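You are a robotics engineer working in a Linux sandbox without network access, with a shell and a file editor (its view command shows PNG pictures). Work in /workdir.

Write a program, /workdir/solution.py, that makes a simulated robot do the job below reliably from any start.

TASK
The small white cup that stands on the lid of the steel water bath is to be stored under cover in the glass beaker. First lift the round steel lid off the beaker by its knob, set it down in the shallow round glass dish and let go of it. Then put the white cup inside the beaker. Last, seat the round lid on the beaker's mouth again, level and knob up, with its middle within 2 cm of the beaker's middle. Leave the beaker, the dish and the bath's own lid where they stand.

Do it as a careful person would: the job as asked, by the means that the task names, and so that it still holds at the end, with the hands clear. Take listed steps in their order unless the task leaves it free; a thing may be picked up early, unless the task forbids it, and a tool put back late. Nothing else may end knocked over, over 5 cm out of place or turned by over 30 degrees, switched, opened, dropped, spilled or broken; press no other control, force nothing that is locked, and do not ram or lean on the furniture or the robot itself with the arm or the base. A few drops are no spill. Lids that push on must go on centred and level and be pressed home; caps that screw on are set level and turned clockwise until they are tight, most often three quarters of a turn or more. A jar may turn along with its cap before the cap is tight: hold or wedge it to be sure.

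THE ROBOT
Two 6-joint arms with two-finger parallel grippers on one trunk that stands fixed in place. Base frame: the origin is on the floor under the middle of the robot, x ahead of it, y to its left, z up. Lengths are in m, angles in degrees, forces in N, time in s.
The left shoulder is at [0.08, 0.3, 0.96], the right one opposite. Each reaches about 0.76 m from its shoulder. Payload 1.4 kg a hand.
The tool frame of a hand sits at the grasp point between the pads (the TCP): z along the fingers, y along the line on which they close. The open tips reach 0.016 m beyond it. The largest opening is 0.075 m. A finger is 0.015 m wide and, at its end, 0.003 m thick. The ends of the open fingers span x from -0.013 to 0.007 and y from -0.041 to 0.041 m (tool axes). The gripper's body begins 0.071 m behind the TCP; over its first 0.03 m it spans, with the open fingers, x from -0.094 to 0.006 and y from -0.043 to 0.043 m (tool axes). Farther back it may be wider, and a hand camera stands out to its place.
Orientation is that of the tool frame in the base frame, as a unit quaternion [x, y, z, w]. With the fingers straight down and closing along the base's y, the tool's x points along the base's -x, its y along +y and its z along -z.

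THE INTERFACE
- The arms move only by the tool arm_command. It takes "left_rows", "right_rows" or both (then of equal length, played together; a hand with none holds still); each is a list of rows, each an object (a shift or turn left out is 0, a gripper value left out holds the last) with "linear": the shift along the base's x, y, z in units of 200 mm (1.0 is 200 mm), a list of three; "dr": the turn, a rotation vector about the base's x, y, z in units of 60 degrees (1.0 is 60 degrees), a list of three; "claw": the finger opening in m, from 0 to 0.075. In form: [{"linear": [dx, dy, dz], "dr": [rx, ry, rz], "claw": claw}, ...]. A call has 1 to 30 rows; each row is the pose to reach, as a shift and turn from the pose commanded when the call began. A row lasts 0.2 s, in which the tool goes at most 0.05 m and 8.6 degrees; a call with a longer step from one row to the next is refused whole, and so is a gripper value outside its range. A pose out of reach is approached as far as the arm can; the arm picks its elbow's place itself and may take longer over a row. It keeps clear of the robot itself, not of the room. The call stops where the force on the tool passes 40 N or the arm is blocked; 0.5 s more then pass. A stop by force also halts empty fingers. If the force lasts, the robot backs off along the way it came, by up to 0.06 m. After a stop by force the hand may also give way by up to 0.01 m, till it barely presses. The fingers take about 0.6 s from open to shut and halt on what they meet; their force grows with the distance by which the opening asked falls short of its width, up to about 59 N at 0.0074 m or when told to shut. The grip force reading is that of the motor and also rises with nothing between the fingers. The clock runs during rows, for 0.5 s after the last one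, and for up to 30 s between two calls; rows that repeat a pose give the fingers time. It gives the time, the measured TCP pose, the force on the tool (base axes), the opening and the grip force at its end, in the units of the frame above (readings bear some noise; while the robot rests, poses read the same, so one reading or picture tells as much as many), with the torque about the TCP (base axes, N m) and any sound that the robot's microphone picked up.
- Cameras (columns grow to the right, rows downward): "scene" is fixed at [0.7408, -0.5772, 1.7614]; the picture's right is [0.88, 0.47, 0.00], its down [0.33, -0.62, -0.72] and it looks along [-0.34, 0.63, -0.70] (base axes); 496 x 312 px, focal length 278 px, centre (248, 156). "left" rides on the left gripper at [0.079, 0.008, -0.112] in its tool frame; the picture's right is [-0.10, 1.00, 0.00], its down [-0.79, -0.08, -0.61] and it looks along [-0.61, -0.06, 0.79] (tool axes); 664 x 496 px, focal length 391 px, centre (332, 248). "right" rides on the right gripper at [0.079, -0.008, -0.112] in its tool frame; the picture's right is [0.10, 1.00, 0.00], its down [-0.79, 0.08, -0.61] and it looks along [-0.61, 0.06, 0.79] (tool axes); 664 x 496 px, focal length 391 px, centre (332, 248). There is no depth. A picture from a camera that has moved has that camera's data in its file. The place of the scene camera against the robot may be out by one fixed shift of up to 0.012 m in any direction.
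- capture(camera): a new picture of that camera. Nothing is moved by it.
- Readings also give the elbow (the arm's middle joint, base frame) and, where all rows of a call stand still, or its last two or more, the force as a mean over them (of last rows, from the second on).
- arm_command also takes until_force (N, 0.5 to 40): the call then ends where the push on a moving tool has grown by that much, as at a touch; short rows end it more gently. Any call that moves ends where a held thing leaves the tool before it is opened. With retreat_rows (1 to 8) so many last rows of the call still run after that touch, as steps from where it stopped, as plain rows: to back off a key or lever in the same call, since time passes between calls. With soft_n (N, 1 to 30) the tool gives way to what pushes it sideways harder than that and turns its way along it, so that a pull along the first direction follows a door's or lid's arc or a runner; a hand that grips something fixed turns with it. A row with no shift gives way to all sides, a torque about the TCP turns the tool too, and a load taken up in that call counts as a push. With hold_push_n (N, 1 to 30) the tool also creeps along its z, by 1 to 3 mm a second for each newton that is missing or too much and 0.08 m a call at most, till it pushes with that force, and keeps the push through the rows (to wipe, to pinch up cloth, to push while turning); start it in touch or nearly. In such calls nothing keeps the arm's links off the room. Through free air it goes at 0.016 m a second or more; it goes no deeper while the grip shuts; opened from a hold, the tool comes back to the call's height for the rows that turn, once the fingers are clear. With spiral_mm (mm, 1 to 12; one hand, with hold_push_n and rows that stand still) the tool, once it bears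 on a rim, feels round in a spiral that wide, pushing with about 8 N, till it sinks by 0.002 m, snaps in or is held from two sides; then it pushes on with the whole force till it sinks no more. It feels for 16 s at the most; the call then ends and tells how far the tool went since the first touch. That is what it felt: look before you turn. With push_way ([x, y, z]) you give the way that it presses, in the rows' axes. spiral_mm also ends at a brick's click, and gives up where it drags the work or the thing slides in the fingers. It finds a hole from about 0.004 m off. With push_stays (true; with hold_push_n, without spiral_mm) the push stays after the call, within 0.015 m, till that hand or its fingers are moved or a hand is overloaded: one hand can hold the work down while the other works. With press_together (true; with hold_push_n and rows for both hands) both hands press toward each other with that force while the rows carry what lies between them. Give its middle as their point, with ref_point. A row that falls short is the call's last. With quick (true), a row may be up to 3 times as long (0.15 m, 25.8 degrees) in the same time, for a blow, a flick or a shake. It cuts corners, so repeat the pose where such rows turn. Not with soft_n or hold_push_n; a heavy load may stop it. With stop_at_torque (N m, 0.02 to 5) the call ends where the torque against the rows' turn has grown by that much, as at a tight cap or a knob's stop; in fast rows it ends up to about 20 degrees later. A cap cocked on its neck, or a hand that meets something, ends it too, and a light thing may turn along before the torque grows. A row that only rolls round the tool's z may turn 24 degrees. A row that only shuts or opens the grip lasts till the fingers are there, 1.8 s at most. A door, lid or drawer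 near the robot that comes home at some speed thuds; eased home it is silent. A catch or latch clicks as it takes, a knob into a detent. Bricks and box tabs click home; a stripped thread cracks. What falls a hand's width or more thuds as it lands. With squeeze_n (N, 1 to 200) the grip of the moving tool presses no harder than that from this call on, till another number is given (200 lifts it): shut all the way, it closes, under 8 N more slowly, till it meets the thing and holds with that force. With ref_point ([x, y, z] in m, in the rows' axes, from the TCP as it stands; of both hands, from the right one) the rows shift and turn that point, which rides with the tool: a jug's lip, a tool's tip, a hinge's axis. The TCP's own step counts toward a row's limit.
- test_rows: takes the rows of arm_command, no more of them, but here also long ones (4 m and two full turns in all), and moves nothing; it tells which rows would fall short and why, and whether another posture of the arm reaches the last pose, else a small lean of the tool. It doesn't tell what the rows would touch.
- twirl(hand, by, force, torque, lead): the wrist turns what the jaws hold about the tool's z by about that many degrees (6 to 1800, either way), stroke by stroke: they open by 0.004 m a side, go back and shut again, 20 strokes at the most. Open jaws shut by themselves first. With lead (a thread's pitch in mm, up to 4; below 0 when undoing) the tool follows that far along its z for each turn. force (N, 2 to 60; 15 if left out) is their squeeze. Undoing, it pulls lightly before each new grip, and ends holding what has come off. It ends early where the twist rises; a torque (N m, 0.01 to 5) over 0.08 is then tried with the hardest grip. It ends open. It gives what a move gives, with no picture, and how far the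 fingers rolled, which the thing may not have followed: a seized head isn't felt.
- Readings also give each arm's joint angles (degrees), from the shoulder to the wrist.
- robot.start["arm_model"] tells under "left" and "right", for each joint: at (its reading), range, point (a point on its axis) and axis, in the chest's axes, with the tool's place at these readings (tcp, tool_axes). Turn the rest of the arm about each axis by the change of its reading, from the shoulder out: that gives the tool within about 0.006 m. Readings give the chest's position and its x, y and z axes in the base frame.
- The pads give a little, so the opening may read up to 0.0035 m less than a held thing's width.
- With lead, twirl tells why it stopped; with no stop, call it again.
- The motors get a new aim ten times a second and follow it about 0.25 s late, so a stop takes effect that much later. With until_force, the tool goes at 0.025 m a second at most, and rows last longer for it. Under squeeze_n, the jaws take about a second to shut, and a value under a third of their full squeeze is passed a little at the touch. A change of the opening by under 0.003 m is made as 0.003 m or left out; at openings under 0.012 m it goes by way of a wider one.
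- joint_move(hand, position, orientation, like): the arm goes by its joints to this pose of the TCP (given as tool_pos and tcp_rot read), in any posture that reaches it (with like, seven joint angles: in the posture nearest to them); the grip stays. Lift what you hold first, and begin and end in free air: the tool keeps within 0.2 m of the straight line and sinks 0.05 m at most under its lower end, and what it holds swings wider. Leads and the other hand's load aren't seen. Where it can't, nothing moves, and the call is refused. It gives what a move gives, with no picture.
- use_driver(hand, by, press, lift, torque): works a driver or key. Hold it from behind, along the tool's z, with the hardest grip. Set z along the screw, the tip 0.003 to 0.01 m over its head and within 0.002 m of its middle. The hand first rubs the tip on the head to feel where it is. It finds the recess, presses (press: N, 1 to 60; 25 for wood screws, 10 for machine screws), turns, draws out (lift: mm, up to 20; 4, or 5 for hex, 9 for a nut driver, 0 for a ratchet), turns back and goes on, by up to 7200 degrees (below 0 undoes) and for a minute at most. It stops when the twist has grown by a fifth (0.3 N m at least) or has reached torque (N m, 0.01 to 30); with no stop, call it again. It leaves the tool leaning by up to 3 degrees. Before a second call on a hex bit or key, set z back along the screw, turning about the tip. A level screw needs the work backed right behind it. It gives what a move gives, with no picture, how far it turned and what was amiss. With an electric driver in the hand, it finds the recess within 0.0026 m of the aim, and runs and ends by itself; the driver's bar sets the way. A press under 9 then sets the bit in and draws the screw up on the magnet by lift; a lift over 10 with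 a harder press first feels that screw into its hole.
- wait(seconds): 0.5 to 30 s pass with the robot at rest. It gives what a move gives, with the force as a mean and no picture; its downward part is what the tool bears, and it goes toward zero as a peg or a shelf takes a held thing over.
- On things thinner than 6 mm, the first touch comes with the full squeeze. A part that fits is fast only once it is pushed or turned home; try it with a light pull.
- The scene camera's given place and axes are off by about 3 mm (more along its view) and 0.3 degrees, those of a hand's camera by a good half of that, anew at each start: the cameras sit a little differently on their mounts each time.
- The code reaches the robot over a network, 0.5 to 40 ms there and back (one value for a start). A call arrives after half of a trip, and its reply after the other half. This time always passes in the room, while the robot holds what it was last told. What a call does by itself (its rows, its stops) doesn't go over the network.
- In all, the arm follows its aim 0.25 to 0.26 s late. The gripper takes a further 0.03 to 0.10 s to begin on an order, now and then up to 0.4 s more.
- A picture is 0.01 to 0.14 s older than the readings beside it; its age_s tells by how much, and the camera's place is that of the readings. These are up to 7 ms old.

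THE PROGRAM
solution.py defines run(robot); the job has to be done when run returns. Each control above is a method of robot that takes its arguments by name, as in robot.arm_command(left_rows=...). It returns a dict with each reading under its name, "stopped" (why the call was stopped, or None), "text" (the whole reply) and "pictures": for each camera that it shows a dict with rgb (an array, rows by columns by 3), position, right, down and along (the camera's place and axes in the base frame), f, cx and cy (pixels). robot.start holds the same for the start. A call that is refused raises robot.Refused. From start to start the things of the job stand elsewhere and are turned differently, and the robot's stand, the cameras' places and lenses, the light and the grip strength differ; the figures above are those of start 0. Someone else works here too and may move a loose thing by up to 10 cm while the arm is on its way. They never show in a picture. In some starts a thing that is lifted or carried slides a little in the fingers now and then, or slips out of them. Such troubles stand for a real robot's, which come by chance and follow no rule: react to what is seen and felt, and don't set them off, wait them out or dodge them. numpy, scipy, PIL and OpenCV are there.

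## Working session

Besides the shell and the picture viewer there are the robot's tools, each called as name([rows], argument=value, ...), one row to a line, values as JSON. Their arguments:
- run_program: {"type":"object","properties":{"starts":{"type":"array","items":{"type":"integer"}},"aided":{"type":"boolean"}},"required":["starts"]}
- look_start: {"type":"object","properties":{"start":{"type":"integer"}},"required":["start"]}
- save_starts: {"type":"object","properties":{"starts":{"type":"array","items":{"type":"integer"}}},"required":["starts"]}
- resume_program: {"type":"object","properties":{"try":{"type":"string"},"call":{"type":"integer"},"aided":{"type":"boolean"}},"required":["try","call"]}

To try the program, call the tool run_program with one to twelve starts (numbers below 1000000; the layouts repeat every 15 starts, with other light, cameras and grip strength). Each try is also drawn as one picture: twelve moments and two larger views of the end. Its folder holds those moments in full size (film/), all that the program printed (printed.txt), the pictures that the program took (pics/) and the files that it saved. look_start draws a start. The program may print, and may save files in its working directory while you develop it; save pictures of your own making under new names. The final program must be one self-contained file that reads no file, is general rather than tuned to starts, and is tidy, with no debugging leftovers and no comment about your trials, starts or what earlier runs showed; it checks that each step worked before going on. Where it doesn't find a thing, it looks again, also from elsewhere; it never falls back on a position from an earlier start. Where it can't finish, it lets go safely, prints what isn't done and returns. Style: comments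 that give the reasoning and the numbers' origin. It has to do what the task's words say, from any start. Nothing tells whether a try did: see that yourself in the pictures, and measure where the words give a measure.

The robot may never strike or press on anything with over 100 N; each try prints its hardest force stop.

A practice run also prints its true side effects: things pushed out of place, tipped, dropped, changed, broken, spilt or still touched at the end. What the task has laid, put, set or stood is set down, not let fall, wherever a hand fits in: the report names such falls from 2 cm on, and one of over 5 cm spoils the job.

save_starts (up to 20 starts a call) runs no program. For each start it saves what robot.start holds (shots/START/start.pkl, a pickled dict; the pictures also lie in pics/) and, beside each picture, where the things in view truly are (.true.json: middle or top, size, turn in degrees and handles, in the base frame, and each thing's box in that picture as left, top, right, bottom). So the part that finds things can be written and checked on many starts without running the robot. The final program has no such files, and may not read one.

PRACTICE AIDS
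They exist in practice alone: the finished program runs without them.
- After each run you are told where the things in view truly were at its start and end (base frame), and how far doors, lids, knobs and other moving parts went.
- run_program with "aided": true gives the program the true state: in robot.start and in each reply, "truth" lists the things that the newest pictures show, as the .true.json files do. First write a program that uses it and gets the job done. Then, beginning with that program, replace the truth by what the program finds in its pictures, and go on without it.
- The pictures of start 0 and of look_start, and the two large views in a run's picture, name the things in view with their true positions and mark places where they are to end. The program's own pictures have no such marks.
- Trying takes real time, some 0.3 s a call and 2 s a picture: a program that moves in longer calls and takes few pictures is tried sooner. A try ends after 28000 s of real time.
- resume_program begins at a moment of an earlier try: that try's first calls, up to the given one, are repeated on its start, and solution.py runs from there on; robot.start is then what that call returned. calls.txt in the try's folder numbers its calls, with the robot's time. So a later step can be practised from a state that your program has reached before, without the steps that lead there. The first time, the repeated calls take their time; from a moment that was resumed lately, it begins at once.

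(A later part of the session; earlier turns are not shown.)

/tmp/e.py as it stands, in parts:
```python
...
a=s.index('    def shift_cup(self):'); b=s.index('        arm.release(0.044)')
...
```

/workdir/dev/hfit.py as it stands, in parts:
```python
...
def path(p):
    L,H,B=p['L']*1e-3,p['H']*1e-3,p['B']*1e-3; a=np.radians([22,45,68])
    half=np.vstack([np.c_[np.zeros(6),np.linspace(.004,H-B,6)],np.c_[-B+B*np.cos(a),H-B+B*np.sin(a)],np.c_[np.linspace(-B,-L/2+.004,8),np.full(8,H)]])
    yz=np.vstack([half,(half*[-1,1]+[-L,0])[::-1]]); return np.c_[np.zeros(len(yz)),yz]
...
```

run_program(starts=[123,124,125,126,127,128,129,130,131,132,133,134])

```text
start 123: the program ran to its end; ended at 170 s after 120 calls; force stops 0; side effects: none; picture: runs/045_start123/film.png
truly, at the start (base frame, m): plug middle [0.554, -0.229, 1.008], turned 95.0 degrees; petri dish middle [0.56, -0.372, 0.907], turned 5.0 degrees; small white cup middle [0.619, 0.335, 1.198], turned -90.0 degrees; lab beaker middle [0.554, -0.231, 0.947], turned 95.0 degrees; air pump middle [0.483, 0.504, 0.949], turned -15.0 degrees; air pump knob middle [0.468, 0.503, 1.004], turned to 0.0 degrees (shut 0.0, open 270.0); outer rig lead middle [0.384, 0.697, 0.781]; inner rig lead middle [0.387, 0.722, 0.779]; steel bath lid middle [0.615, 0.16, 1.207], turned -90.0 degrees
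truly, at the end (base frame, m): plug middle [0.553, -0.229, 1.008], turned 96.0 degrees; petri dish middle [0.559, -0.372, 0.907], turned 5.0 degrees; small white cup middle [0.555, -0.236, 0.915], turned -90.0 degrees; lab beaker middle [0.554, -0.231, 0.947], turned 95.0 degrees; air pump knob middle [0.468, 0.503, 1.004], turned to 0.0 degrees (shut 0.0, open 270.0); air pump middle [0.483, 0.504, 0.949], turned -15.0 degrees; steel bath lid middle [0.615, 0.16, 1.207], turned -90.0 degrees; rotameter valve middle [0.61, 0.403, 1.288], turned to 0.0 degrees (shut 0.0, open 270.0)
truly, parts that move: air pump knob turns from 0 (shut) to 270 (open) degrees: 0 at the start, 0 to 0 on the way, 0 at the end; rotameter valve turns from 0 (shut) to 270 (open) degrees: 0 at the start, 0 to 0 on the way, 0 at the end; centre boss thumb screw turns from 0 (shut) to 180 (open) degrees: -0 at the start, -0 to -0 on the way, -0 at the end; upper boss thumb screw turns from 0 (shut) to 180 (open) degrees: -0 at the start, -0 to -0 on the way, -0 at the end; lower boss wing screw turns from 0 (shut) to 180 (open) degrees: 0 at the start, 0 to 0 on the way, 0 at the end; upper boss wing screw turns from 0 (shut) to 180 (open) degrees: 0 at the start, 0 to 0 on the way, 0 at the end; warming bath switch turns from -10 (shut) to 10 (open) degrees: 10 at the start, 10 to 10 on the way, 10 at the end; lower boss thumb screw turns from 0 (shut) to 180 (open) degrees: -0 at the start, -0 to -0 on the way, -0 at the end
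Done: the cup is under cover.

start 124: the program ran to its end; ended at 224 s after 156 calls; force stops 0; side effects: none; picture: runs/045_start124/film.png
truly, at the start (base frame, m): plug middle [0.516, -0.089, 1.008], turned 9.0 degrees; petri dish middle [0.373, -0.208, 0.907], turned -36.0 degrees; small white cup middle [0.569, 0.385, 1.198], turned -90.0 degrees; lab beaker middle [0.514, -0.089, 0.947], turned 9.0 degrees; steel bath lid middle [0.565, 0.21, 1.207], turned -90.0 degrees; air pump middle [0.433, 0.554, 0.949], turned -15.0 degrees; rotameter valve middle [0.56, 0.453, 1.288], turned to 0.0 degrees (shut 0.0, open 270.0)
truly, at the end (base frame, m): plug middle [0.517, -0.089, 1.008], turned 8.0 degrees; petri dish middle [0.373, -0.208, 0.907], turned -36.0 degrees; small white cup middle [0.529, -0.09, 0.915], turned -89.0 degrees; lab beaker middle [0.514, -0.089, 0.947], turned 9.0 degrees; steel bath lid middle [0.565, 0.21, 1.207], turned -90.0 degrees; rotameter valve middle [0.56, 0.453, 1.288], turned to 0.0 degrees (shut 0.0, open 270.0); air pump middle [0.433, 0.554, 0.949], turned -15.0 degrees
truly, parts that move: rotameter valve turns from 0 (shut) to 270 (open) degrees: 0 at the start, 0 to 0 on the way, 0 at the end; air pump knob turns from 0 (shut) to 270 (open) degrees: 0 at the start, 0 to 0 on the way, 0 at the end; warming bath switch turns from -10 (shut) to 10 (open) degrees: 10 at the start, 10 to 10 on the way, 10 at the end; warming bath temperature knob turns from 0 (shut) to 270 (open) degrees: 98 at the start, 98 to 98 on the way, 98 at the end; centre boss thumb screw turns from 0 (shut) to 180 (open) degrees: -0 at the start, -0 to -0 on the way, -0 at the end; lower boss wing screw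 turns from 0 (shut) to 180 (open) degrees: 0 at the start, 0 to 0 on the way, 0 at the end; lower boss thumb screw turns from 0 (shut) to 180 (open) degrees: -0 at the start, -0 to -0 on the way, -0 at the end; centre boss wing screw turns from 0 (shut) to 180 (open) degrees: 0 at the start, 0 to 0 on the way, 0 at the end
Trouble: the cup has been moved.
Trouble: the cup has been moved.
Done: the cup is under cover.

start 125: the program ran to its end; ended at 172 s after 126 calls; force stops 0; side effects: none; picture: runs/045_start125/film.png
truly, at the start (base frame, m): plug middle [0.527, -0.103, 1.008], turned 127.0 degrees; petri dish middle [0.392, -0.236, 0.907], turned 23.0 degrees; small white cup middle [0.569, 0.435, 1.198], turned -90.0 degrees; lab beaker middle [0.528, -0.104, 0.947], turned 127.0 degrees; steel bath lid middle [0.565, 0.26, 1.207], turned -90.0 degrees; air pump knob middle [0.418, 0.603, 1.004], turned to 0.0 degrees (shut 0.0, open 270.0); air pump middle [0.433, 0.604, 0.949], turned -15.0 degrees; rotameter valve middle [0.56, 0.503, 1.288], turned to 0.0 degrees (shut 0.0, open 270.0)
truly, at the end (base frame, m): plug middle [0.525, -0.105, 1.008], turned 120.0 degrees; petri dish middle [0.392, -0.237, 0.907], turned 22.0 degrees; small white cup middle [0.54, -0.105, 0.915], turned -90.0 degrees; lab beaker middle [0.528, -0.105, 0.947], turned 127.0 degrees; steel bath lid middle [0.565, 0.26, 1.207], turned -90.0 degrees; air pump knob middle [0.418, 0.603, 1.004], turned to 0.0 degrees (shut 0.0, open 270.0); rotameter valve middle [0.56, 0.503, 1.288], turned to 0.0 degrees (shut 0.0, open 270.0); air pump middle [0.433, 0.604, 0.949], turned -15.0 degrees
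truly, parts that move: air pump knob turns from 0 (shut) to 270 (open) degrees: 0 at the start, 0 to 0 on the way, 0 at the end; rotameter valve turns from 0 (shut) to 270 (open) degrees: 0 at the start, 0 to 0 on the way, 0 at the end; warming bath switch turns from -10 (shut) to 10 (open) degrees: 10 at the start, 10 to 10 on the way, 10 at the end; centre boss thumb screw turns from 0 (shut) to 180 (open) degrees: -0 at the start, -0 to -0 on the way, -0 at the end; upper boss thumb screw turns from 0 (shut) to 180 (open) degrees: -0 at the start, -0 to -0 on the way, -0 at the end; lower boss wing screw turns from 0 (shut) to 180 (open) degrees: 0 at the start, 0 to 0 on the way, 0 at the end; lower boss thumb screw turns from 0 (shut) to 180 (open) degrees: -0 at the start, -0 to -0 on the way, -0 at the end; upper boss wing screw turns from 0 (shut) to 180 (open) degrees: 0 at the start, 0 to 0 on the way, 0 at the end
Done: the cup is under cover.

start 126: the program ran to its end; ended at 180 s after 133 calls; force stops 0; side effects: none; picture: runs/045_start126/film.png
truly, at the start (base frame, m): plug middle [0.454, -0.244, 1.008], turned 62.0 degrees; petri dish middle [0.596, -0.353, 0.907], turned -56.0 degrees; small white cup middle [0.619, 0.335, 1.198], turned -90.0 degrees; lab beaker middle [0.453, -0.246, 0.947], turned 63.0 degrees; air pump middle [0.483, 0.504, 0.949], turned -15.0 degrees; air pump knob middle [0.468, 0.503, 1.004], turned to 0.0 degrees (shut 0.0, open 270.0)
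truly, at the end (base frame, m): plug middle [0.454, -0.244, 1.008], turned 67.0 degrees; petri dish middle [0.596, -0.353, 0.907], turned -56.0 degrees; small white cup middle [0.46, -0.254, 0.915], turned -88.0 degrees; lab beaker middle [0.453, -0.245, 0.947], turned 62.0 degrees; air pump knob middle [0.468, 0.503, 1.004], turned to 0.0 degrees (shut 0.0, open 270.0); air pump middle [0.483, 0.504, 0.949], turned -15.0 degrees; steel bath lid middle [0.615, 0.16, 1.207], turned -90.0 degrees; rotameter valve middle [0.61, 0.403, 1.288], turned to 0.0 degrees (shut 0.0, open 270.0)
truly, parts that move: air pump knob turns from 0 (shut) to 270 (open) degrees: 0 at the start, 0 to 0 on the way, 0 at the end; rotameter valve turns from 0 (shut) to 270 (open) degrees: 0 at the start, 0 to 0 on the way, 0 at the end; upper boss thumb screw turns from 0 (shut) to 180 (open) degrees: -0 at the start, -0 to -0 on the way, -0 at the end; centre boss thumb screw turns from 0 (shut) to 180 (open) degrees: -0 at the start, -0 to -0 on the way, -0 at the end; upper boss wing screw turns from 0 (shut) to 180 (open) degrees: 0 at the start, 0 to 0 on the way, 0 at the end; lower boss thumb screw turns from 0 (shut) to 180 (open) degrees: -0 at the start, -0 to -0 on the way, -0 at the end; centre boss wing screw turns from 0 (shut) to 180 (open) degrees: 0 at the start, 0 to 0 on the way, 0 at the end; warming bath switch turns from -10 (shut) to 10 (open) degrees: 10 at the start, 10 to 10 on the way, 10 at the end
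Done: the cup is under cover.

start 127: the program ran to its end; ended at 271 s after 171 calls; force stops 0; side effects: none; picture: runs/045_start127/film.png
truly, at the start (base frame, m): plug middle [0.513, -0.386, 1.008], turned 111.0 degrees; petri dish middle [0.467, -0.498, 0.907], turned -93.0 degrees; small white cup middle [0.619, 0.235, 1.198], turned -90.0 degrees; lab beaker middle [0.514, -0.388, 0.947], turned 111.0 degrees; air pump middle [0.483, 0.404, 0.949], turned -15.0 degrees; air pump knob middle [0.468, 0.403, 1.004], turned to 0.0 degrees (shut 0.0, open 270.0); outer rig lead middle [0.384, 0.597, 0.781]; inner rig lead middle [0.387, 0.622, 0.779]; beige pump hose middle [0.661, 0.537, 0.913]
truly, at the end (base frame, m): plug middle [0.512, -0.386, 1.008], turned 111.0 degrees; petri dish middle [0.467, -0.497, 0.907], turned -93.0 degrees; small white cup middle [0.519, -0.395, 0.915], turned -113.0 degrees; lab beaker middle [0.516, -0.387, 0.947], turned 112.0 degrees; air pump knob middle [0.468, 0.403, 1.004], turned to 0.0 degrees (shut 0.0, open 270.0); air pump middle [0.483, 0.404, 0.949], turned -15.0 degrees; rotameter valve middle [0.61, 0.303, 1.288], turned to 0.0 degrees (shut 0.0, open 270.0); steel bath lid middle [0.615, 0.06, 1.207], turned -90.0 degrees
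truly, parts that move: air pump knob turns from 0 (shut) to 270 (open) degrees: 0 at the start, 0 to 0 on the way, 0 at the end; rotameter valve turns from 0 (shut) to 270 (open) degrees: 0 at the start, 0 to 0 on the way, 0 at the end; lower boss thumb screw turns from 0 (shut) to 180 (open) degrees: -0 at the start, -0 to -0 on the way, -0 at the end; centre boss thumb screw turns from 0 (shut) to 180 (open) degrees: -0 at the start, -0 to -0 on the way, -0 at the end; lower boss wing screw turns from 0 (shut) to 180 (open) degrees: 0 at the start, 0 to 0 on the way, 0 at the end; centre boss wing screw turns from 0 (shut) to 180 (open) degrees: 0 at the start, 0 to 0 on the way, 0 at the end; upper boss thumb screw turns from 0 (shut) to 180 (open) degrees: -0 at the start, -0 to -0 on the way, -0 at the end; upper boss wing screw turns from 0 (shut) to 180 (open) degrees: 0 at the start, 0 to 0 on the way, 0 at the end
Trouble: the cup is not where it was.
Done: the cup is under cover.

start 128: the program ran to its end; ended at 174 s after 129 calls; force stops 0; side effects: none; picture: runs/045_start128/film.png
truly, at the start (base frame, m): plug middle [0.519, -0.132, 1.008], turned -120.0 degrees; petri dish middle [0.579, -0.313, 0.907], turned -53.0 degrees; small white cup middle [0.619, 0.335, 1.198], turned -90.0 degrees; lab beaker middle [0.52, -0.13, 0.947], turned -120.0 degrees; air pump middle [0.483, 0.504, 0.949], turned -15.0 degrees; air pump knob middle [0.468, 0.503, 1.004], turned to 0.0 degrees (shut 0.0, open 270.0)
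truly, at the end (base frame, m): plug middle [0.519, -0.131, 1.008], turned -120.0 degrees; petri dish middle [0.579, -0.313, 0.907], turned -53.0 degrees; small white cup middle [0.528, -0.137, 0.915], turned -76.0 degrees; lab beaker middle [0.52, -0.131, 0.947], turned -120.0 degrees; air pump knob middle [0.468, 0.503, 1.004], turned to 0.0 degrees (shut 0.0, open 270.0); air pump middle [0.483, 0.504, 0.949], turned -15.0 degrees; steel bath lid middle [0.614, 0.16, 1.207], turned -90.0 degrees; rotameter valve middle [0.61, 0.403, 1.288], turned to 0.0 degrees (shut 0.0, open 270.0)
truly, parts that move: air pump knob turns from 0 (shut) to 270 (open) degrees: 0 at the start, 0 to 0 on the way, 0 at the end; rotameter valve turns from 0 (shut) to 270 (open) degrees: 0 at the start, 0 to 0 on the way, 0 at the end; upper boss thumb screw turns from 0 (shut) to 180 (open) degrees: -0 at the start, -0 to -0 on the way, -0 at the end; centre boss thumb screw turns from 0 (shut) to 180 (open) degrees: -0 at the start, -0 to -0 on the way, -0 at the end; upper boss wing screw turns from 0 (shut) to 180 (open) degrees: 0 at the start, 0 to 0 on the way, 0 at the end; lower boss thumb screw turns from 0 (shut) to 180 (open) degrees: -0 at the start, -0 to -0 on the way, -0 at the end; lower boss wing screw turns from 0 (shut) to 180 (open) degrees: 0 at the start, 0 to 0 on the way, 0 at the end; centre boss wing screw turns from 0 (shut) to 180 (open) degrees: 0 at the start, 0 to 0 on the way, 0 at the end
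Done: the cup is under cover.

start 129: the program ran to its end; ended at 206 s after 141 calls; force stops 0; side effects: none; picture: runs/045_start129/film.png
truly, at the start (base frame, m): plug middle [0.504, -0.114, 1.008], turned 4.0 degrees; petri dish middle [0.384, -0.216, 0.907], turned -41.0 degrees; small white cup middle [0.569, 0.385, 1.198], turned -90.0 degrees; lab beaker middle [0.502, -0.114, 0.947], turned 4.0 degrees; steel bath lid middle [0.565, 0.21, 1.207], turned -90.0 degrees; air pump middle [0.433, 0.554, 0.949], turned -15.0 degrees; rotameter valve middle [0.56, 0.453, 1.288], turned to 0.0 degrees (shut 0.0, open 270.0)
truly, at the end (base frame, m): plug middle [0.505, -0.114, 1.008], turned 11.0 degrees; petri dish middle [0.383, -0.214, 0.907], turned -41.0 degrees; small white cup middle [0.517, -0.119, 0.915], turned -78.0 degrees; lab beaker middle [0.505, -0.113, 0.947], turned 5.0 degrees; steel bath lid middle [0.565, 0.21, 1.207], turned -90.0 degrees; rotameter valve middle [0.56, 0.453, 1.288], turned to 0.0 degrees (shut 0.0, open 270.0); air pump middle [0.433, 0.554, 0.949], turned -15.0 degrees
truly, parts that move: rotameter valve turns from 0 (shut) to 270 (open) degrees: 0 at the start, 0 to 0 on the way, 0 at the end; air pump knob turns from 0 (shut) to 270 (open) degrees: 0 at the start, 0 to 0 on the way, 0 at the end; warming bath switch turns from -10 (shut) to 10 (open) degrees: 10 at the start, 10 to 10 on the way, 10 at the end; warming bath temperature knob turns from 0 (shut) to 270 (open) degrees: 98 at the start, 98 to 98 on the way, 98 at the end; centre boss thumb screw turns from 0 (shut) to 180 (open) degrees: -0 at the start, -0 to -0 on the way, -0 at the end; upper boss thumb screw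 turns from 0 (shut) to 180 (open) degrees: -0 at the start, -0 to -0 on the way, -0 at the end; lower boss wing screw turns from 0 (shut) to 180 (open) degrees: 0 at the start, 0 to 0 on the way, 0 at the end; lower boss thumb screw turns from 0 (shut) to 180 (open) degrees: -0 at the start, -0 to -0 on the way, -0 at the end
Trouble: the lid has slipped out of the fingers.
Done: the cup is under cover.

start 130: the program ran to its end; ended at 181 s after 133 calls; force stops 0; side effects: none; picture: runs/045_start130/film.png
truly, at the start (base frame, m): plug middle [0.466, -0.143, 1.008], turned -177.0 degrees; petri dish middle [0.511, -0.297, 0.907], turned -151.0 degrees; small white cup middle [0.619, 0.335, 1.198], turned -90.0 degrees; lab beaker middle [0.468, -0.143, 0.947], turned -177.0 degrees; air pump middle [0.483, 0.504, 0.949], turned -15.0 degrees; air pump knob middle [0.468, 0.503, 1.004], turned to 0.0 degrees (shut 0.0, open 270.0); outer rig lead middle [0.384, 0.697, 0.781]
truly, at the end (base frame, m): plug middle [0.468, -0.142, 1.008], turned -176.0 degrees; petri dish middle [0.511, -0.297, 0.907], turned -151.0 degrees; small white cup middle [0.474, -0.148, 0.915], turned -78.0 degrees; lab beaker middle [0.471, -0.142, 0.947], turned -177.0 degrees; air pump knob middle [0.468, 0.503, 1.004], turned to 0.0 degrees (shut 0.0, open 270.0); air pump middle [0.483, 0.504, 0.949], turned -15.0 degrees; steel bath lid middle [0.615, 0.16, 1.207], turned -90.0 degrees; rotameter valve middle [0.61, 0.403, 1.288], turned to 0.0 degrees (shut 0.0, open 270.0)
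truly, parts that move: air pump knob turns from 0 (shut) to 270 (open) degrees: 0 at the start, 0 to 0 on the way, 0 at the end; rotameter valve turns from 0 (shut) to 270 (open) degrees: 0 at the start, 0 to 0 on the way, 0 at the end; upper boss thumb screw turns from 0 (shut) to 180 (open) degrees: -0 at the start, -0 to -0 on the way, -0 at the end; centre boss thumb screw turns from 0 (shut) to 180 (open) degrees: -0 at the start, -0 to -0 on the way, -0 at the end; upper boss wing screw turns from 0 (shut) to 180 (open) degrees: 0 at the start, 0 to 0 on the way, 0 at the end; lower boss thumb screw turns from 0 (shut) to 180 (open) degrees: -0 at the start, -0 to -0 on the way, -0 at the end; centre boss wing screw turns from 0 (shut) to 180 (open) degrees: 0 at the start, 0 to 0 on the way, 0 at the end; lower boss wing screw turns from 0 (shut) to 180 (open) degrees: 0 at the start, 0 to 0 on the way, 0 at the end
Done: the cup is under cover.

start 131: the program ran to its end; ended at 173 s after 126 calls; force stops 0; side effects: none; picture: runs/045_start131/film.png
truly, at the start (base frame, m): plug middle [0.419, -0.167, 1.008], turned 99.0 degrees; petri dish middle [0.433, -0.401, 0.907], turned 38.0 degrees; small white cup middle [0.569, 0.285, 1.198], turned -90.0 degrees; lab beaker middle [0.419, -0.169, 0.947], turned 99.0 degrees; air pump knob middle [0.418, 0.453, 1.004], turned to 0.0 degrees (shut 0.0, open 270.0); air pump middle [0.433, 0.454, 0.949], turned -15.0 degrees; steel bath lid middle [0.565, 0.11, 1.207], turned -90.0 degrees; rotameter valve middle [0.56, 0.353, 1.288], turned to 0.0 degrees (shut 0.0, open 270.0); lower boss thumb screw middle [0.652, 0.438, 1.114], turned to -0.0 degrees (shut 0.0, open 180.0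); lower boss wing screw middle [0.673, 0.435, 1.151], turned to 0.0 degrees (shut 0.0, open 180.0); centre boss thumb screw middle [0.652, 0.438, 1.226], turned to -0.0 degrees (shut 0.0, open 180.0)
truly, at the end (base frame, m): plug middle [0.418, -0.167, 1.008], turned 112.0 degrees; petri dish middle [0.433, -0.401, 0.907], turned 38.0 degrees; small white cup middle [0.424, -0.181, 0.915], turned -120.0 degrees; lab beaker middle [0.419, -0.168, 0.947], turned 99.0 degrees; air pump knob middle [0.418, 0.453, 1.004], turned to 0.0 degrees (shut 0.0, open 270.0); air pump middle [0.433, 0.454, 0.949], turned -15.0 degrees; rotameter valve middle [0.56, 0.353, 1.288], turned to 0.0 degrees (shut 0.0, open 270.0); steel bath lid middle [0.565, 0.11, 1.207], turned -90.0 degrees; lower boss thumb screw middle [0.652, 0.438, 1.114], turned to -0.0 degrees (shut 0.0, open 180.0); centre boss thumb screw middle [0.652, 0.438, 1.226], turned to -0.0 degrees (shut 0.0, open 180.0); lower boss wing screw middle [0.673, 0.435, 1.151], turned to 0.0 degrees (shut 0.0, open 180.0)
truly, parts that move: air pump knob turns from 0 (shut) to 270 (open) degrees: 0 at the start, 0 to 0 on the way, 0 at the end; rotameter valve turns from 0 (shut) to 270 (open) degrees: 0 at the start, 0 to 0 on the way, 0 at the end; lower boss thumb screw turns from 0 (shut) to 180 (open) degrees: -0 at the start, -0 to -0 on the way, -0 at the end; lower boss wing screw turns from 0 (shut) to 180 (open) degrees: 0 at the start, 0 to 0 on the way, 0 at the end; centre boss thumb screw turns from 0 (shut) to 180 (open) degrees: -0 at the start, -0 to -0 on the way, -0 at the end; upper boss thumb screw turns from 0 (shut) to 180 (open) degrees: -0 at the start, -0 to -0 on the way, -0 at the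 end; upper boss wing screw turns from 0 (shut) to 180 (open) degrees: 0 at the start, 0 to 0 on the way, 0 at the end; centre boss wing screw turns from 0 (shut) to 180 (open) degrees: 0 at the start, 0 to 0 on the way, 0 at the end
Done: the cup is under cover.

start 132: the program ran to its end; ended at 191 s after 139 calls; force stops 0; side effects: none; picture: runs/045_start132/film.png
truly, at the start (base frame, m): plug middle [0.525, -0.3, 1.008], turned 124.0 degrees; petri dish middle [0.429, -0.439, 0.907], turned 119.0 degrees; small white cup middle [0.569, 0.285, 1.198], turned -90.0 degrees; lab beaker middle [0.526, -0.301, 0.947], turned 124.0 degrees; air pump middle [0.433, 0.454, 0.949], turned -15.0 degrees; steel bath lid middle [0.565, 0.11, 1.207], turned -90.0 degrees; rotameter valve middle [0.56, 0.353, 1.288], turned to 0.0 degrees (shut 0.0, open 270.0); centre boss thumb screw middle [0.652, 0.438, 1.226], turned to -0.0 degrees (shut 0.0, open 180.0)
truly, at the end (base frame, m): plug middle [0.525, -0.3, 1.008], turned 91.0 degrees; petri dish middle [0.428, -0.441, 0.907], turned 118.0 degrees; small white cup middle [0.531, -0.307, 0.915], turned -87.0 degrees; lab beaker middle [0.526, -0.302, 0.947], turned 124.0 degrees; air pump middle [0.433, 0.454, 0.949], turned -15.0 degrees; rotameter valve middle [0.56, 0.353, 1.288], turned to 0.0 degrees (shut 0.0, open 270.0); steel bath lid middle [0.565, 0.11, 1.207], turned -90.0 degrees; centre boss thumb screw middle [0.652, 0.438, 1.226], turned to -0.0 degrees (shut 0.0, open 180.0)
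truly, parts that move: rotameter valve turns from 0 (shut) to 270 (open) degrees: 0 at the start, 0 to 0 on the way, 0 at the end; centre boss thumb screw turns from 0 (shut) to 180 (open) degrees: -0 at the start, -0 to -0 on the way, -0 at the end; air pump knob turns from 0 (shut) to 270 (open) degrees: 0 at the start, 0 to 0 on the way, 0 at the end; upper boss thumb screw turns from 0 (shut) to 180 (open) degrees: -0 at the start, -0 to -0 on the way, -0 at the end; upper boss wing screw turns from 0 (shut) to 180 (open) degrees: 0 at the start, 0 to 0 on the way, 0 at the end; lower boss wing screw turns from 0 (shut) to 180 (open) degrees: 0 at the start, 0 to 0 on the way, 0 at the end; centre boss wing screw turns from 0 (shut) to 180 (open) degrees: 0 at the start, 0 to 0 on the way, 0 at the end; warming bath switch turns from -10 (shut) to 10 (open) degrees: 10 at the start, 10 to 10 on the way, 10 at the end
Trouble: the lid has slipped out of the fingers.
Done: the cup is under cover.

start 133: the program ran to its end; ended at 182 s after 134 calls; force stops 0; side effects: none; picture: runs/045_start133/film.png
truly, at the start (base frame, m): plug middle [0.461, -0.084, 1.008], turned 43.0 degrees; petri dish middle [0.493, -0.346, 0.907], turned 80.0 degrees; small white cup middle [0.569, 0.435, 1.198], turned -90.0 degrees; lab beaker middle [0.46, -0.085, 0.947], turned 43.0 degrees; steel bath lid middle [0.565, 0.26, 1.207], turned -90.0 degrees; air pump middle [0.433, 0.604, 0.949], turned -15.0 degrees; rotameter valve middle [0.56, 0.503, 1.288], turned to 0.0 degrees (shut 0.0, open 270.0)
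truly, at the end (base frame, m): plug middle [0.46, -0.082, 1.008], turned 44.0 degrees; petri dish middle [0.493, -0.346, 0.907], turned 80.0 degrees; small white cup middle [0.476, -0.086, 0.915], turned -107.0 degrees; lab beaker middle [0.46, -0.084, 0.947], turned 43.0 degrees; steel bath lid middle [0.565, 0.26, 1.207], turned -90.0 degrees; rotameter valve middle [0.56, 0.503, 1.288], turned to 0.0 degrees (shut 0.0, open 270.0); air pump middle [0.433, 0.604, 0.949], turned -15.0 degrees
truly, parts that move: rotameter valve turns from 0 (shut) to 270 (open) degrees: 0 at the start, 0 to 0 on the way, 0 at the end; warming bath switch turns from -10 (shut) to 10 (open) degrees: 10 at the start, 10 to 10 on the way, 10 at the end; upper boss wing screw turns from 0 (shut) to 180 (open) degrees: 0 at the start, 0 to 0 on the way, 0 at the end; centre boss wing screw turns from 0 (shut) to 180 (open) degrees: 0 at the start, 0 to 0 on the way, 0 at the end; warming bath temperature knob turns from 0 (shut) to 270 (open) degrees: 98 at the start, 98 to 98 on the way, 98 at the end; centre boss thumb screw turns from 0 (shut) to 180 (open) degrees: -0 at the start, -0 to -0 on the way, -0 at the end; upper boss thumb screw turns from 0 (shut) to 180 (open) degrees: -0 at the start, -0 to -0 on the way, -0 at the end; lower boss wing screw turns from 0 (shut) to 180 (open) degrees: 0 at the start, 0 to 0 on the way, 0 at the end
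Trouble: the cup has been moved.
Done: the cup is under cover.

start 134: the program ran to its end; ended at 184 s after 132 calls; force stops 0; side effects: none; picture: runs/045_start134/film.png
truly, at the start (base frame, m): plug middle [0.387, -0.158, 1.008], turned 116.0 degrees; petri dish middle [0.472, -0.335, 0.907], turned 102.0 degrees; small white cup middle [0.569, 0.385, 1.198], turned -90.0 degrees; lab beaker middle [0.388, -0.16, 0.947], turned 116.0 degrees; steel bath lid middle [0.565, 0.21, 1.207], turned -90.0 degrees; air pump middle [0.433, 0.554, 0.949], turned -15.0 degrees; rotameter valve middle [0.56, 0.453, 1.288], turned to 0.0 degrees (shut 0.0, open 270.0)
truly, at the end (base frame, m): plug middle [0.385, -0.159, 1.008], turned 119.0 degrees; petri dish middle [0.473, -0.337, 0.907], turned 102.0 degrees; small white cup middle [0.401, -0.167, 0.915], turned -84.0 degrees; lab beaker middle [0.388, -0.159, 0.947], turned 116.0 degrees; steel bath lid middle [0.565, 0.21, 1.207], turned -90.0 degrees; rotameter valve middle [0.56, 0.453, 1.288], turned to 0.0 degrees (shut 0.0, open 270.0)
truly, parts that move: rotameter valve turns from 0 (shut) to 270 (open) degrees: 0 at the start, 0 to 0 on the way, 0 at the end; air pump knob turns from 0 (shut) to 270 (open) degrees: 0 at the start, 0 to 0 on the way, 0 at the end; centre boss thumb screw turns from 0 (shut) to 180 (open) degrees: -0 at the start, -0 to -0 on the way, -0 at the end; warming bath switch turns from -10 (shut) to 10 (open) degrees: 10 at the start, 10 to 10 on the way, 10 at the end; upper boss thumb screw turns from 0 (shut) to 180 (open) degrees: -0 at the start, -0 to -0 on the way, -0 at the end; warming bath temperature knob turns from 0 (shut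) to 270 (open) degrees: 98 at the start, 98 to 98 on the way, 98 at the end; lower boss wing screw turns from 0 (shut) to 180 (open) degrees: 0 at the start, 0 to 0 on the way, 0 at the end; lower boss thumb screw turns from 0 (shut) to 180 (open) degrees: -0 at the start, -0 to -0 on the way, -0 at the end
Trouble: the cup has been moved.
Trouble: the cup has been moved.
Done: the cup is under cover.
```

View /workdir/runs/045_start127/film.png

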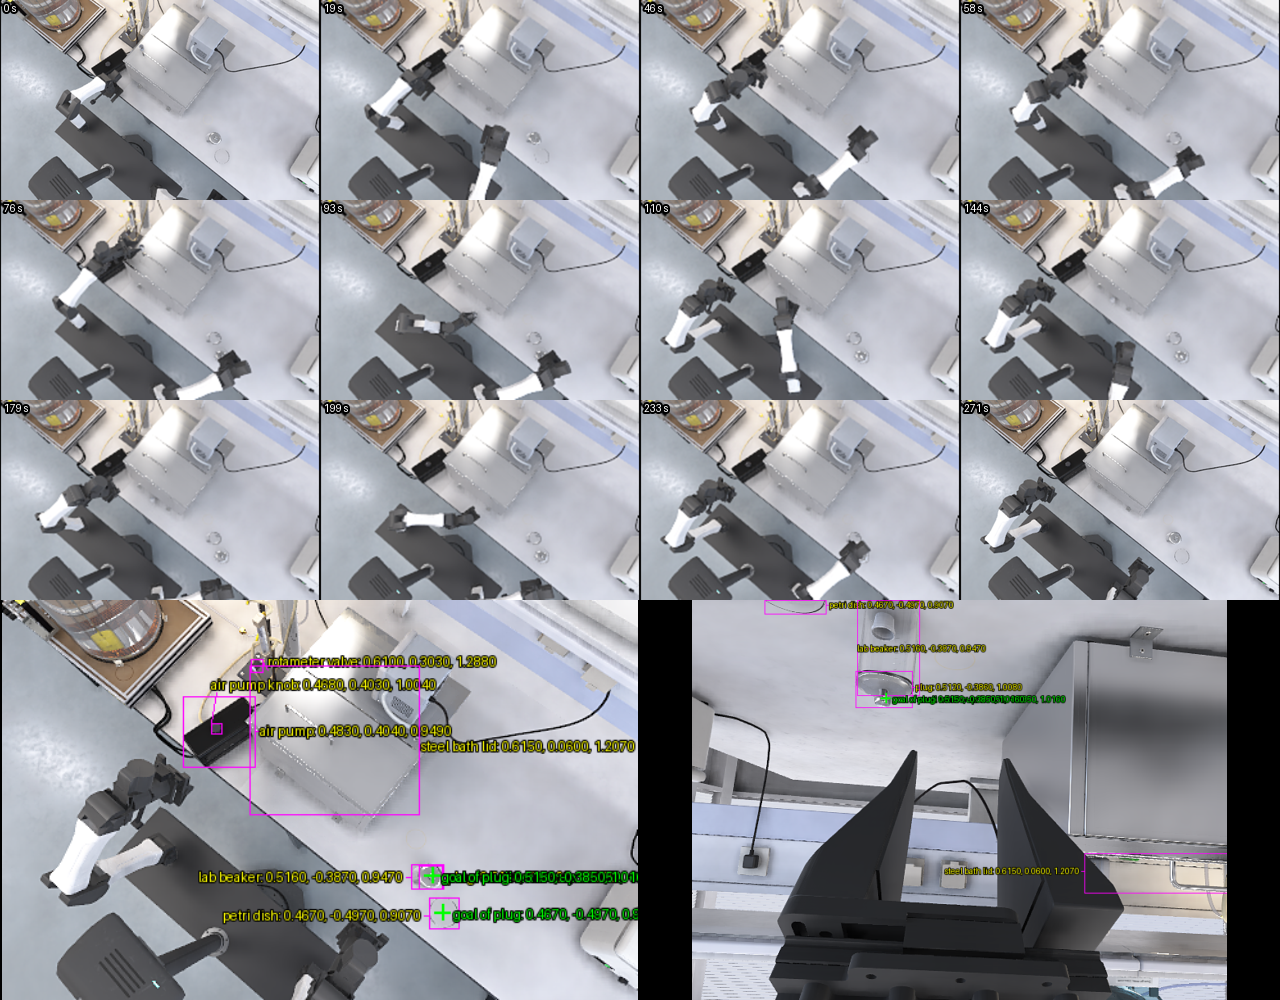

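View /workdir/runs/045_start129/film.png

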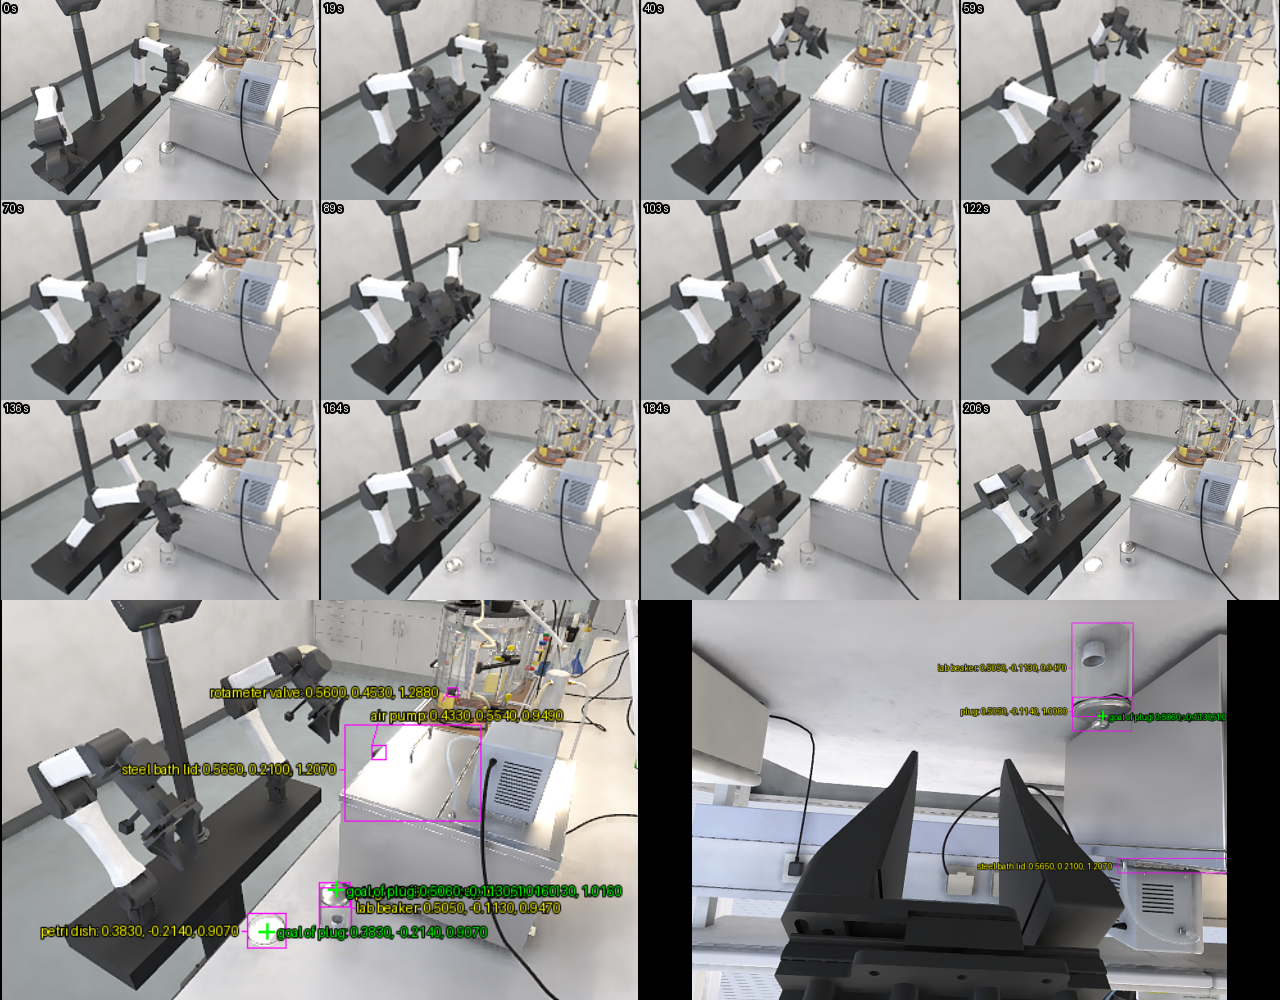

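View /workdir/runs/045_start132/film.png

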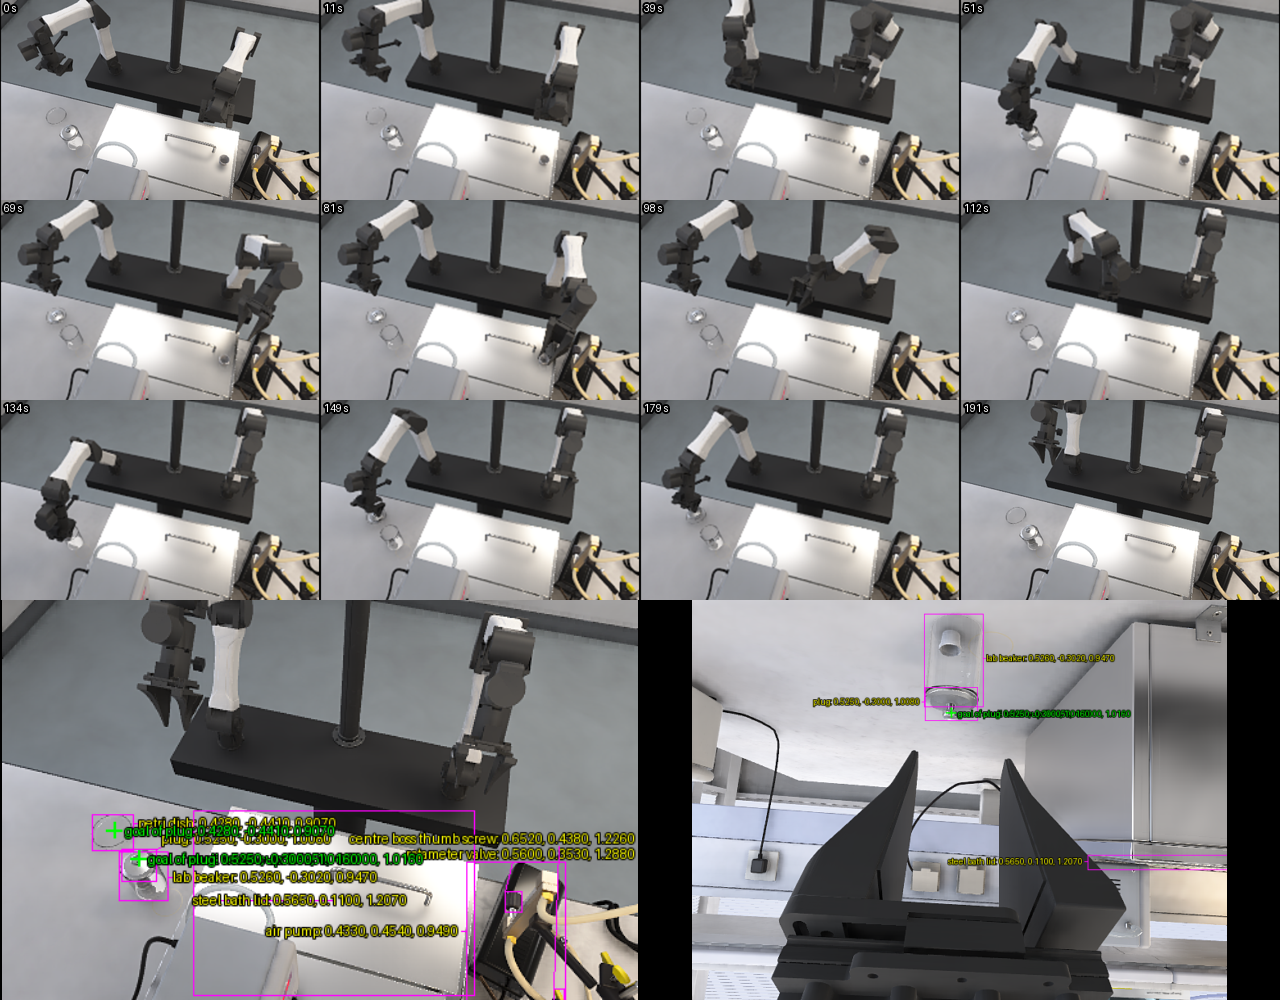

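```bash
cd /workdir && ls runs/045_start127 runs/045_start127/pics | head -70; head -30 runs/045_start127/calls.txt | cut -c1-200
```

```text
runs/045_start127:
calls.txt
film
film.png
pics
printed.txt
solution.py

runs/045_start127/pics:
000_left.json
000_left.png
000_right.json
000_right.png
000_scene.json
000_scene.png
003_right.json
003_right.png
008_right.json
008_right.png
011_right.json
011_right.png
013_right.json
013_right.png
015_right.json
015_right.png
016_left.json
016_left.png
019_left.json
019_left.png
021_left.json
021_left.png
024_left.json
024_left.png
026_left.json
026_left.png
031_right.json
031_right.png
034_right.json
034_right.png
040_right.json
040_right.png
046_right.json
046_right.png
050_left.json
050_left.png
052_left.json
052_left.png
090_right.json
090_right.png
093_right.json
093_right.png
098_right.json
098_right.png
101_right.json
101_right.png
103_right.json
103_right.png
105_right.json
105_right.png
109_right.json
109_right.png
113_right.json
113_right.png
116_right.json
116_right.png
119_left.json
119_left.png
121_left.json
121_left.png
127_left.json
1 3.1 s arm_command
2 4.9 s arm_command
3 5.0 s capture
4 6.2 s arm_command
5 8.1 s arm_command
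6 9.7 s arm_command
7 9.7 s capture
8 11.9 s arm_command
9 12.0 s capture
10 13.3 s arm_command
11 13.3 s capture
12 15.5 s arm_command
13 15.6 s capture
14 19.0 s capture
15 21.2 s arm_command
16 21.2 s capture
17 23.0 s arm_command
18 23.0 s capture
19 24.6 s arm_command
20 24.6 s capture
21 26.7 s arm_command
22 26.7 s capture
23 40.5 s arm_command
24 42.5 s arm_command
25 44.2 s arm_command
26 44.2 s capture
27 46.4 s arm_command
28 46.4 s capture
29 49.0 s arm_command
30 50.4 s arm_command
```

```bash
cd /workdir && ls runs/045_start127/pics/*.png | xargs -n1 basename | tr '\n' ' '; python - <<'E'
import cv2,numpy as np,glob,os
fs=sorted(glob.glob('runs/045_start127/pics/*.png'))
fs=[f for f in fs if 90<=int(os.path.basename(f)[:3])<=160][:16]
ims=[]
for f in fs:
    im=cv2.resize(cv2.imread(f)[::-1,::-1].copy(),None,fx=.5,fy=.5,interpolation=cv2.INTER_AREA); cv2.putText(im,os.path.basename(f),(3,14),0,.5,(0,255,255),1); ims.append(im)
while len(ims)%4: ims.append(ims[0]*0)
cv2.imwrite('dev/a.png',np.vstack([np.hstack(ims[i:i+4]) for i in range(0,len(ims),4)]))
E
```

```text
000_left.png 000_right.png 000_scene.png 003_right.png 008_right.png 011_right.png 013_right.png 015_right.png 016_left.png 019_left.png 021_left.png 024_left.png 026_left.png 031_right.png 034_right.png 040_right.png 046_right.png 050_left.png 052_left.png 090_right.png 093_right.png 098_right.png 101_right.png 103_right.png 105_right.png 109_right.png 113_right.png 116_right.png 119_left.png 121_left.png 127_left.png 130_left.png 152_right.png 155_right.png 160_right.png 171_right.png 179_right.png 186_right.png 188_right.png 194_right.png 200_right.png 
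```

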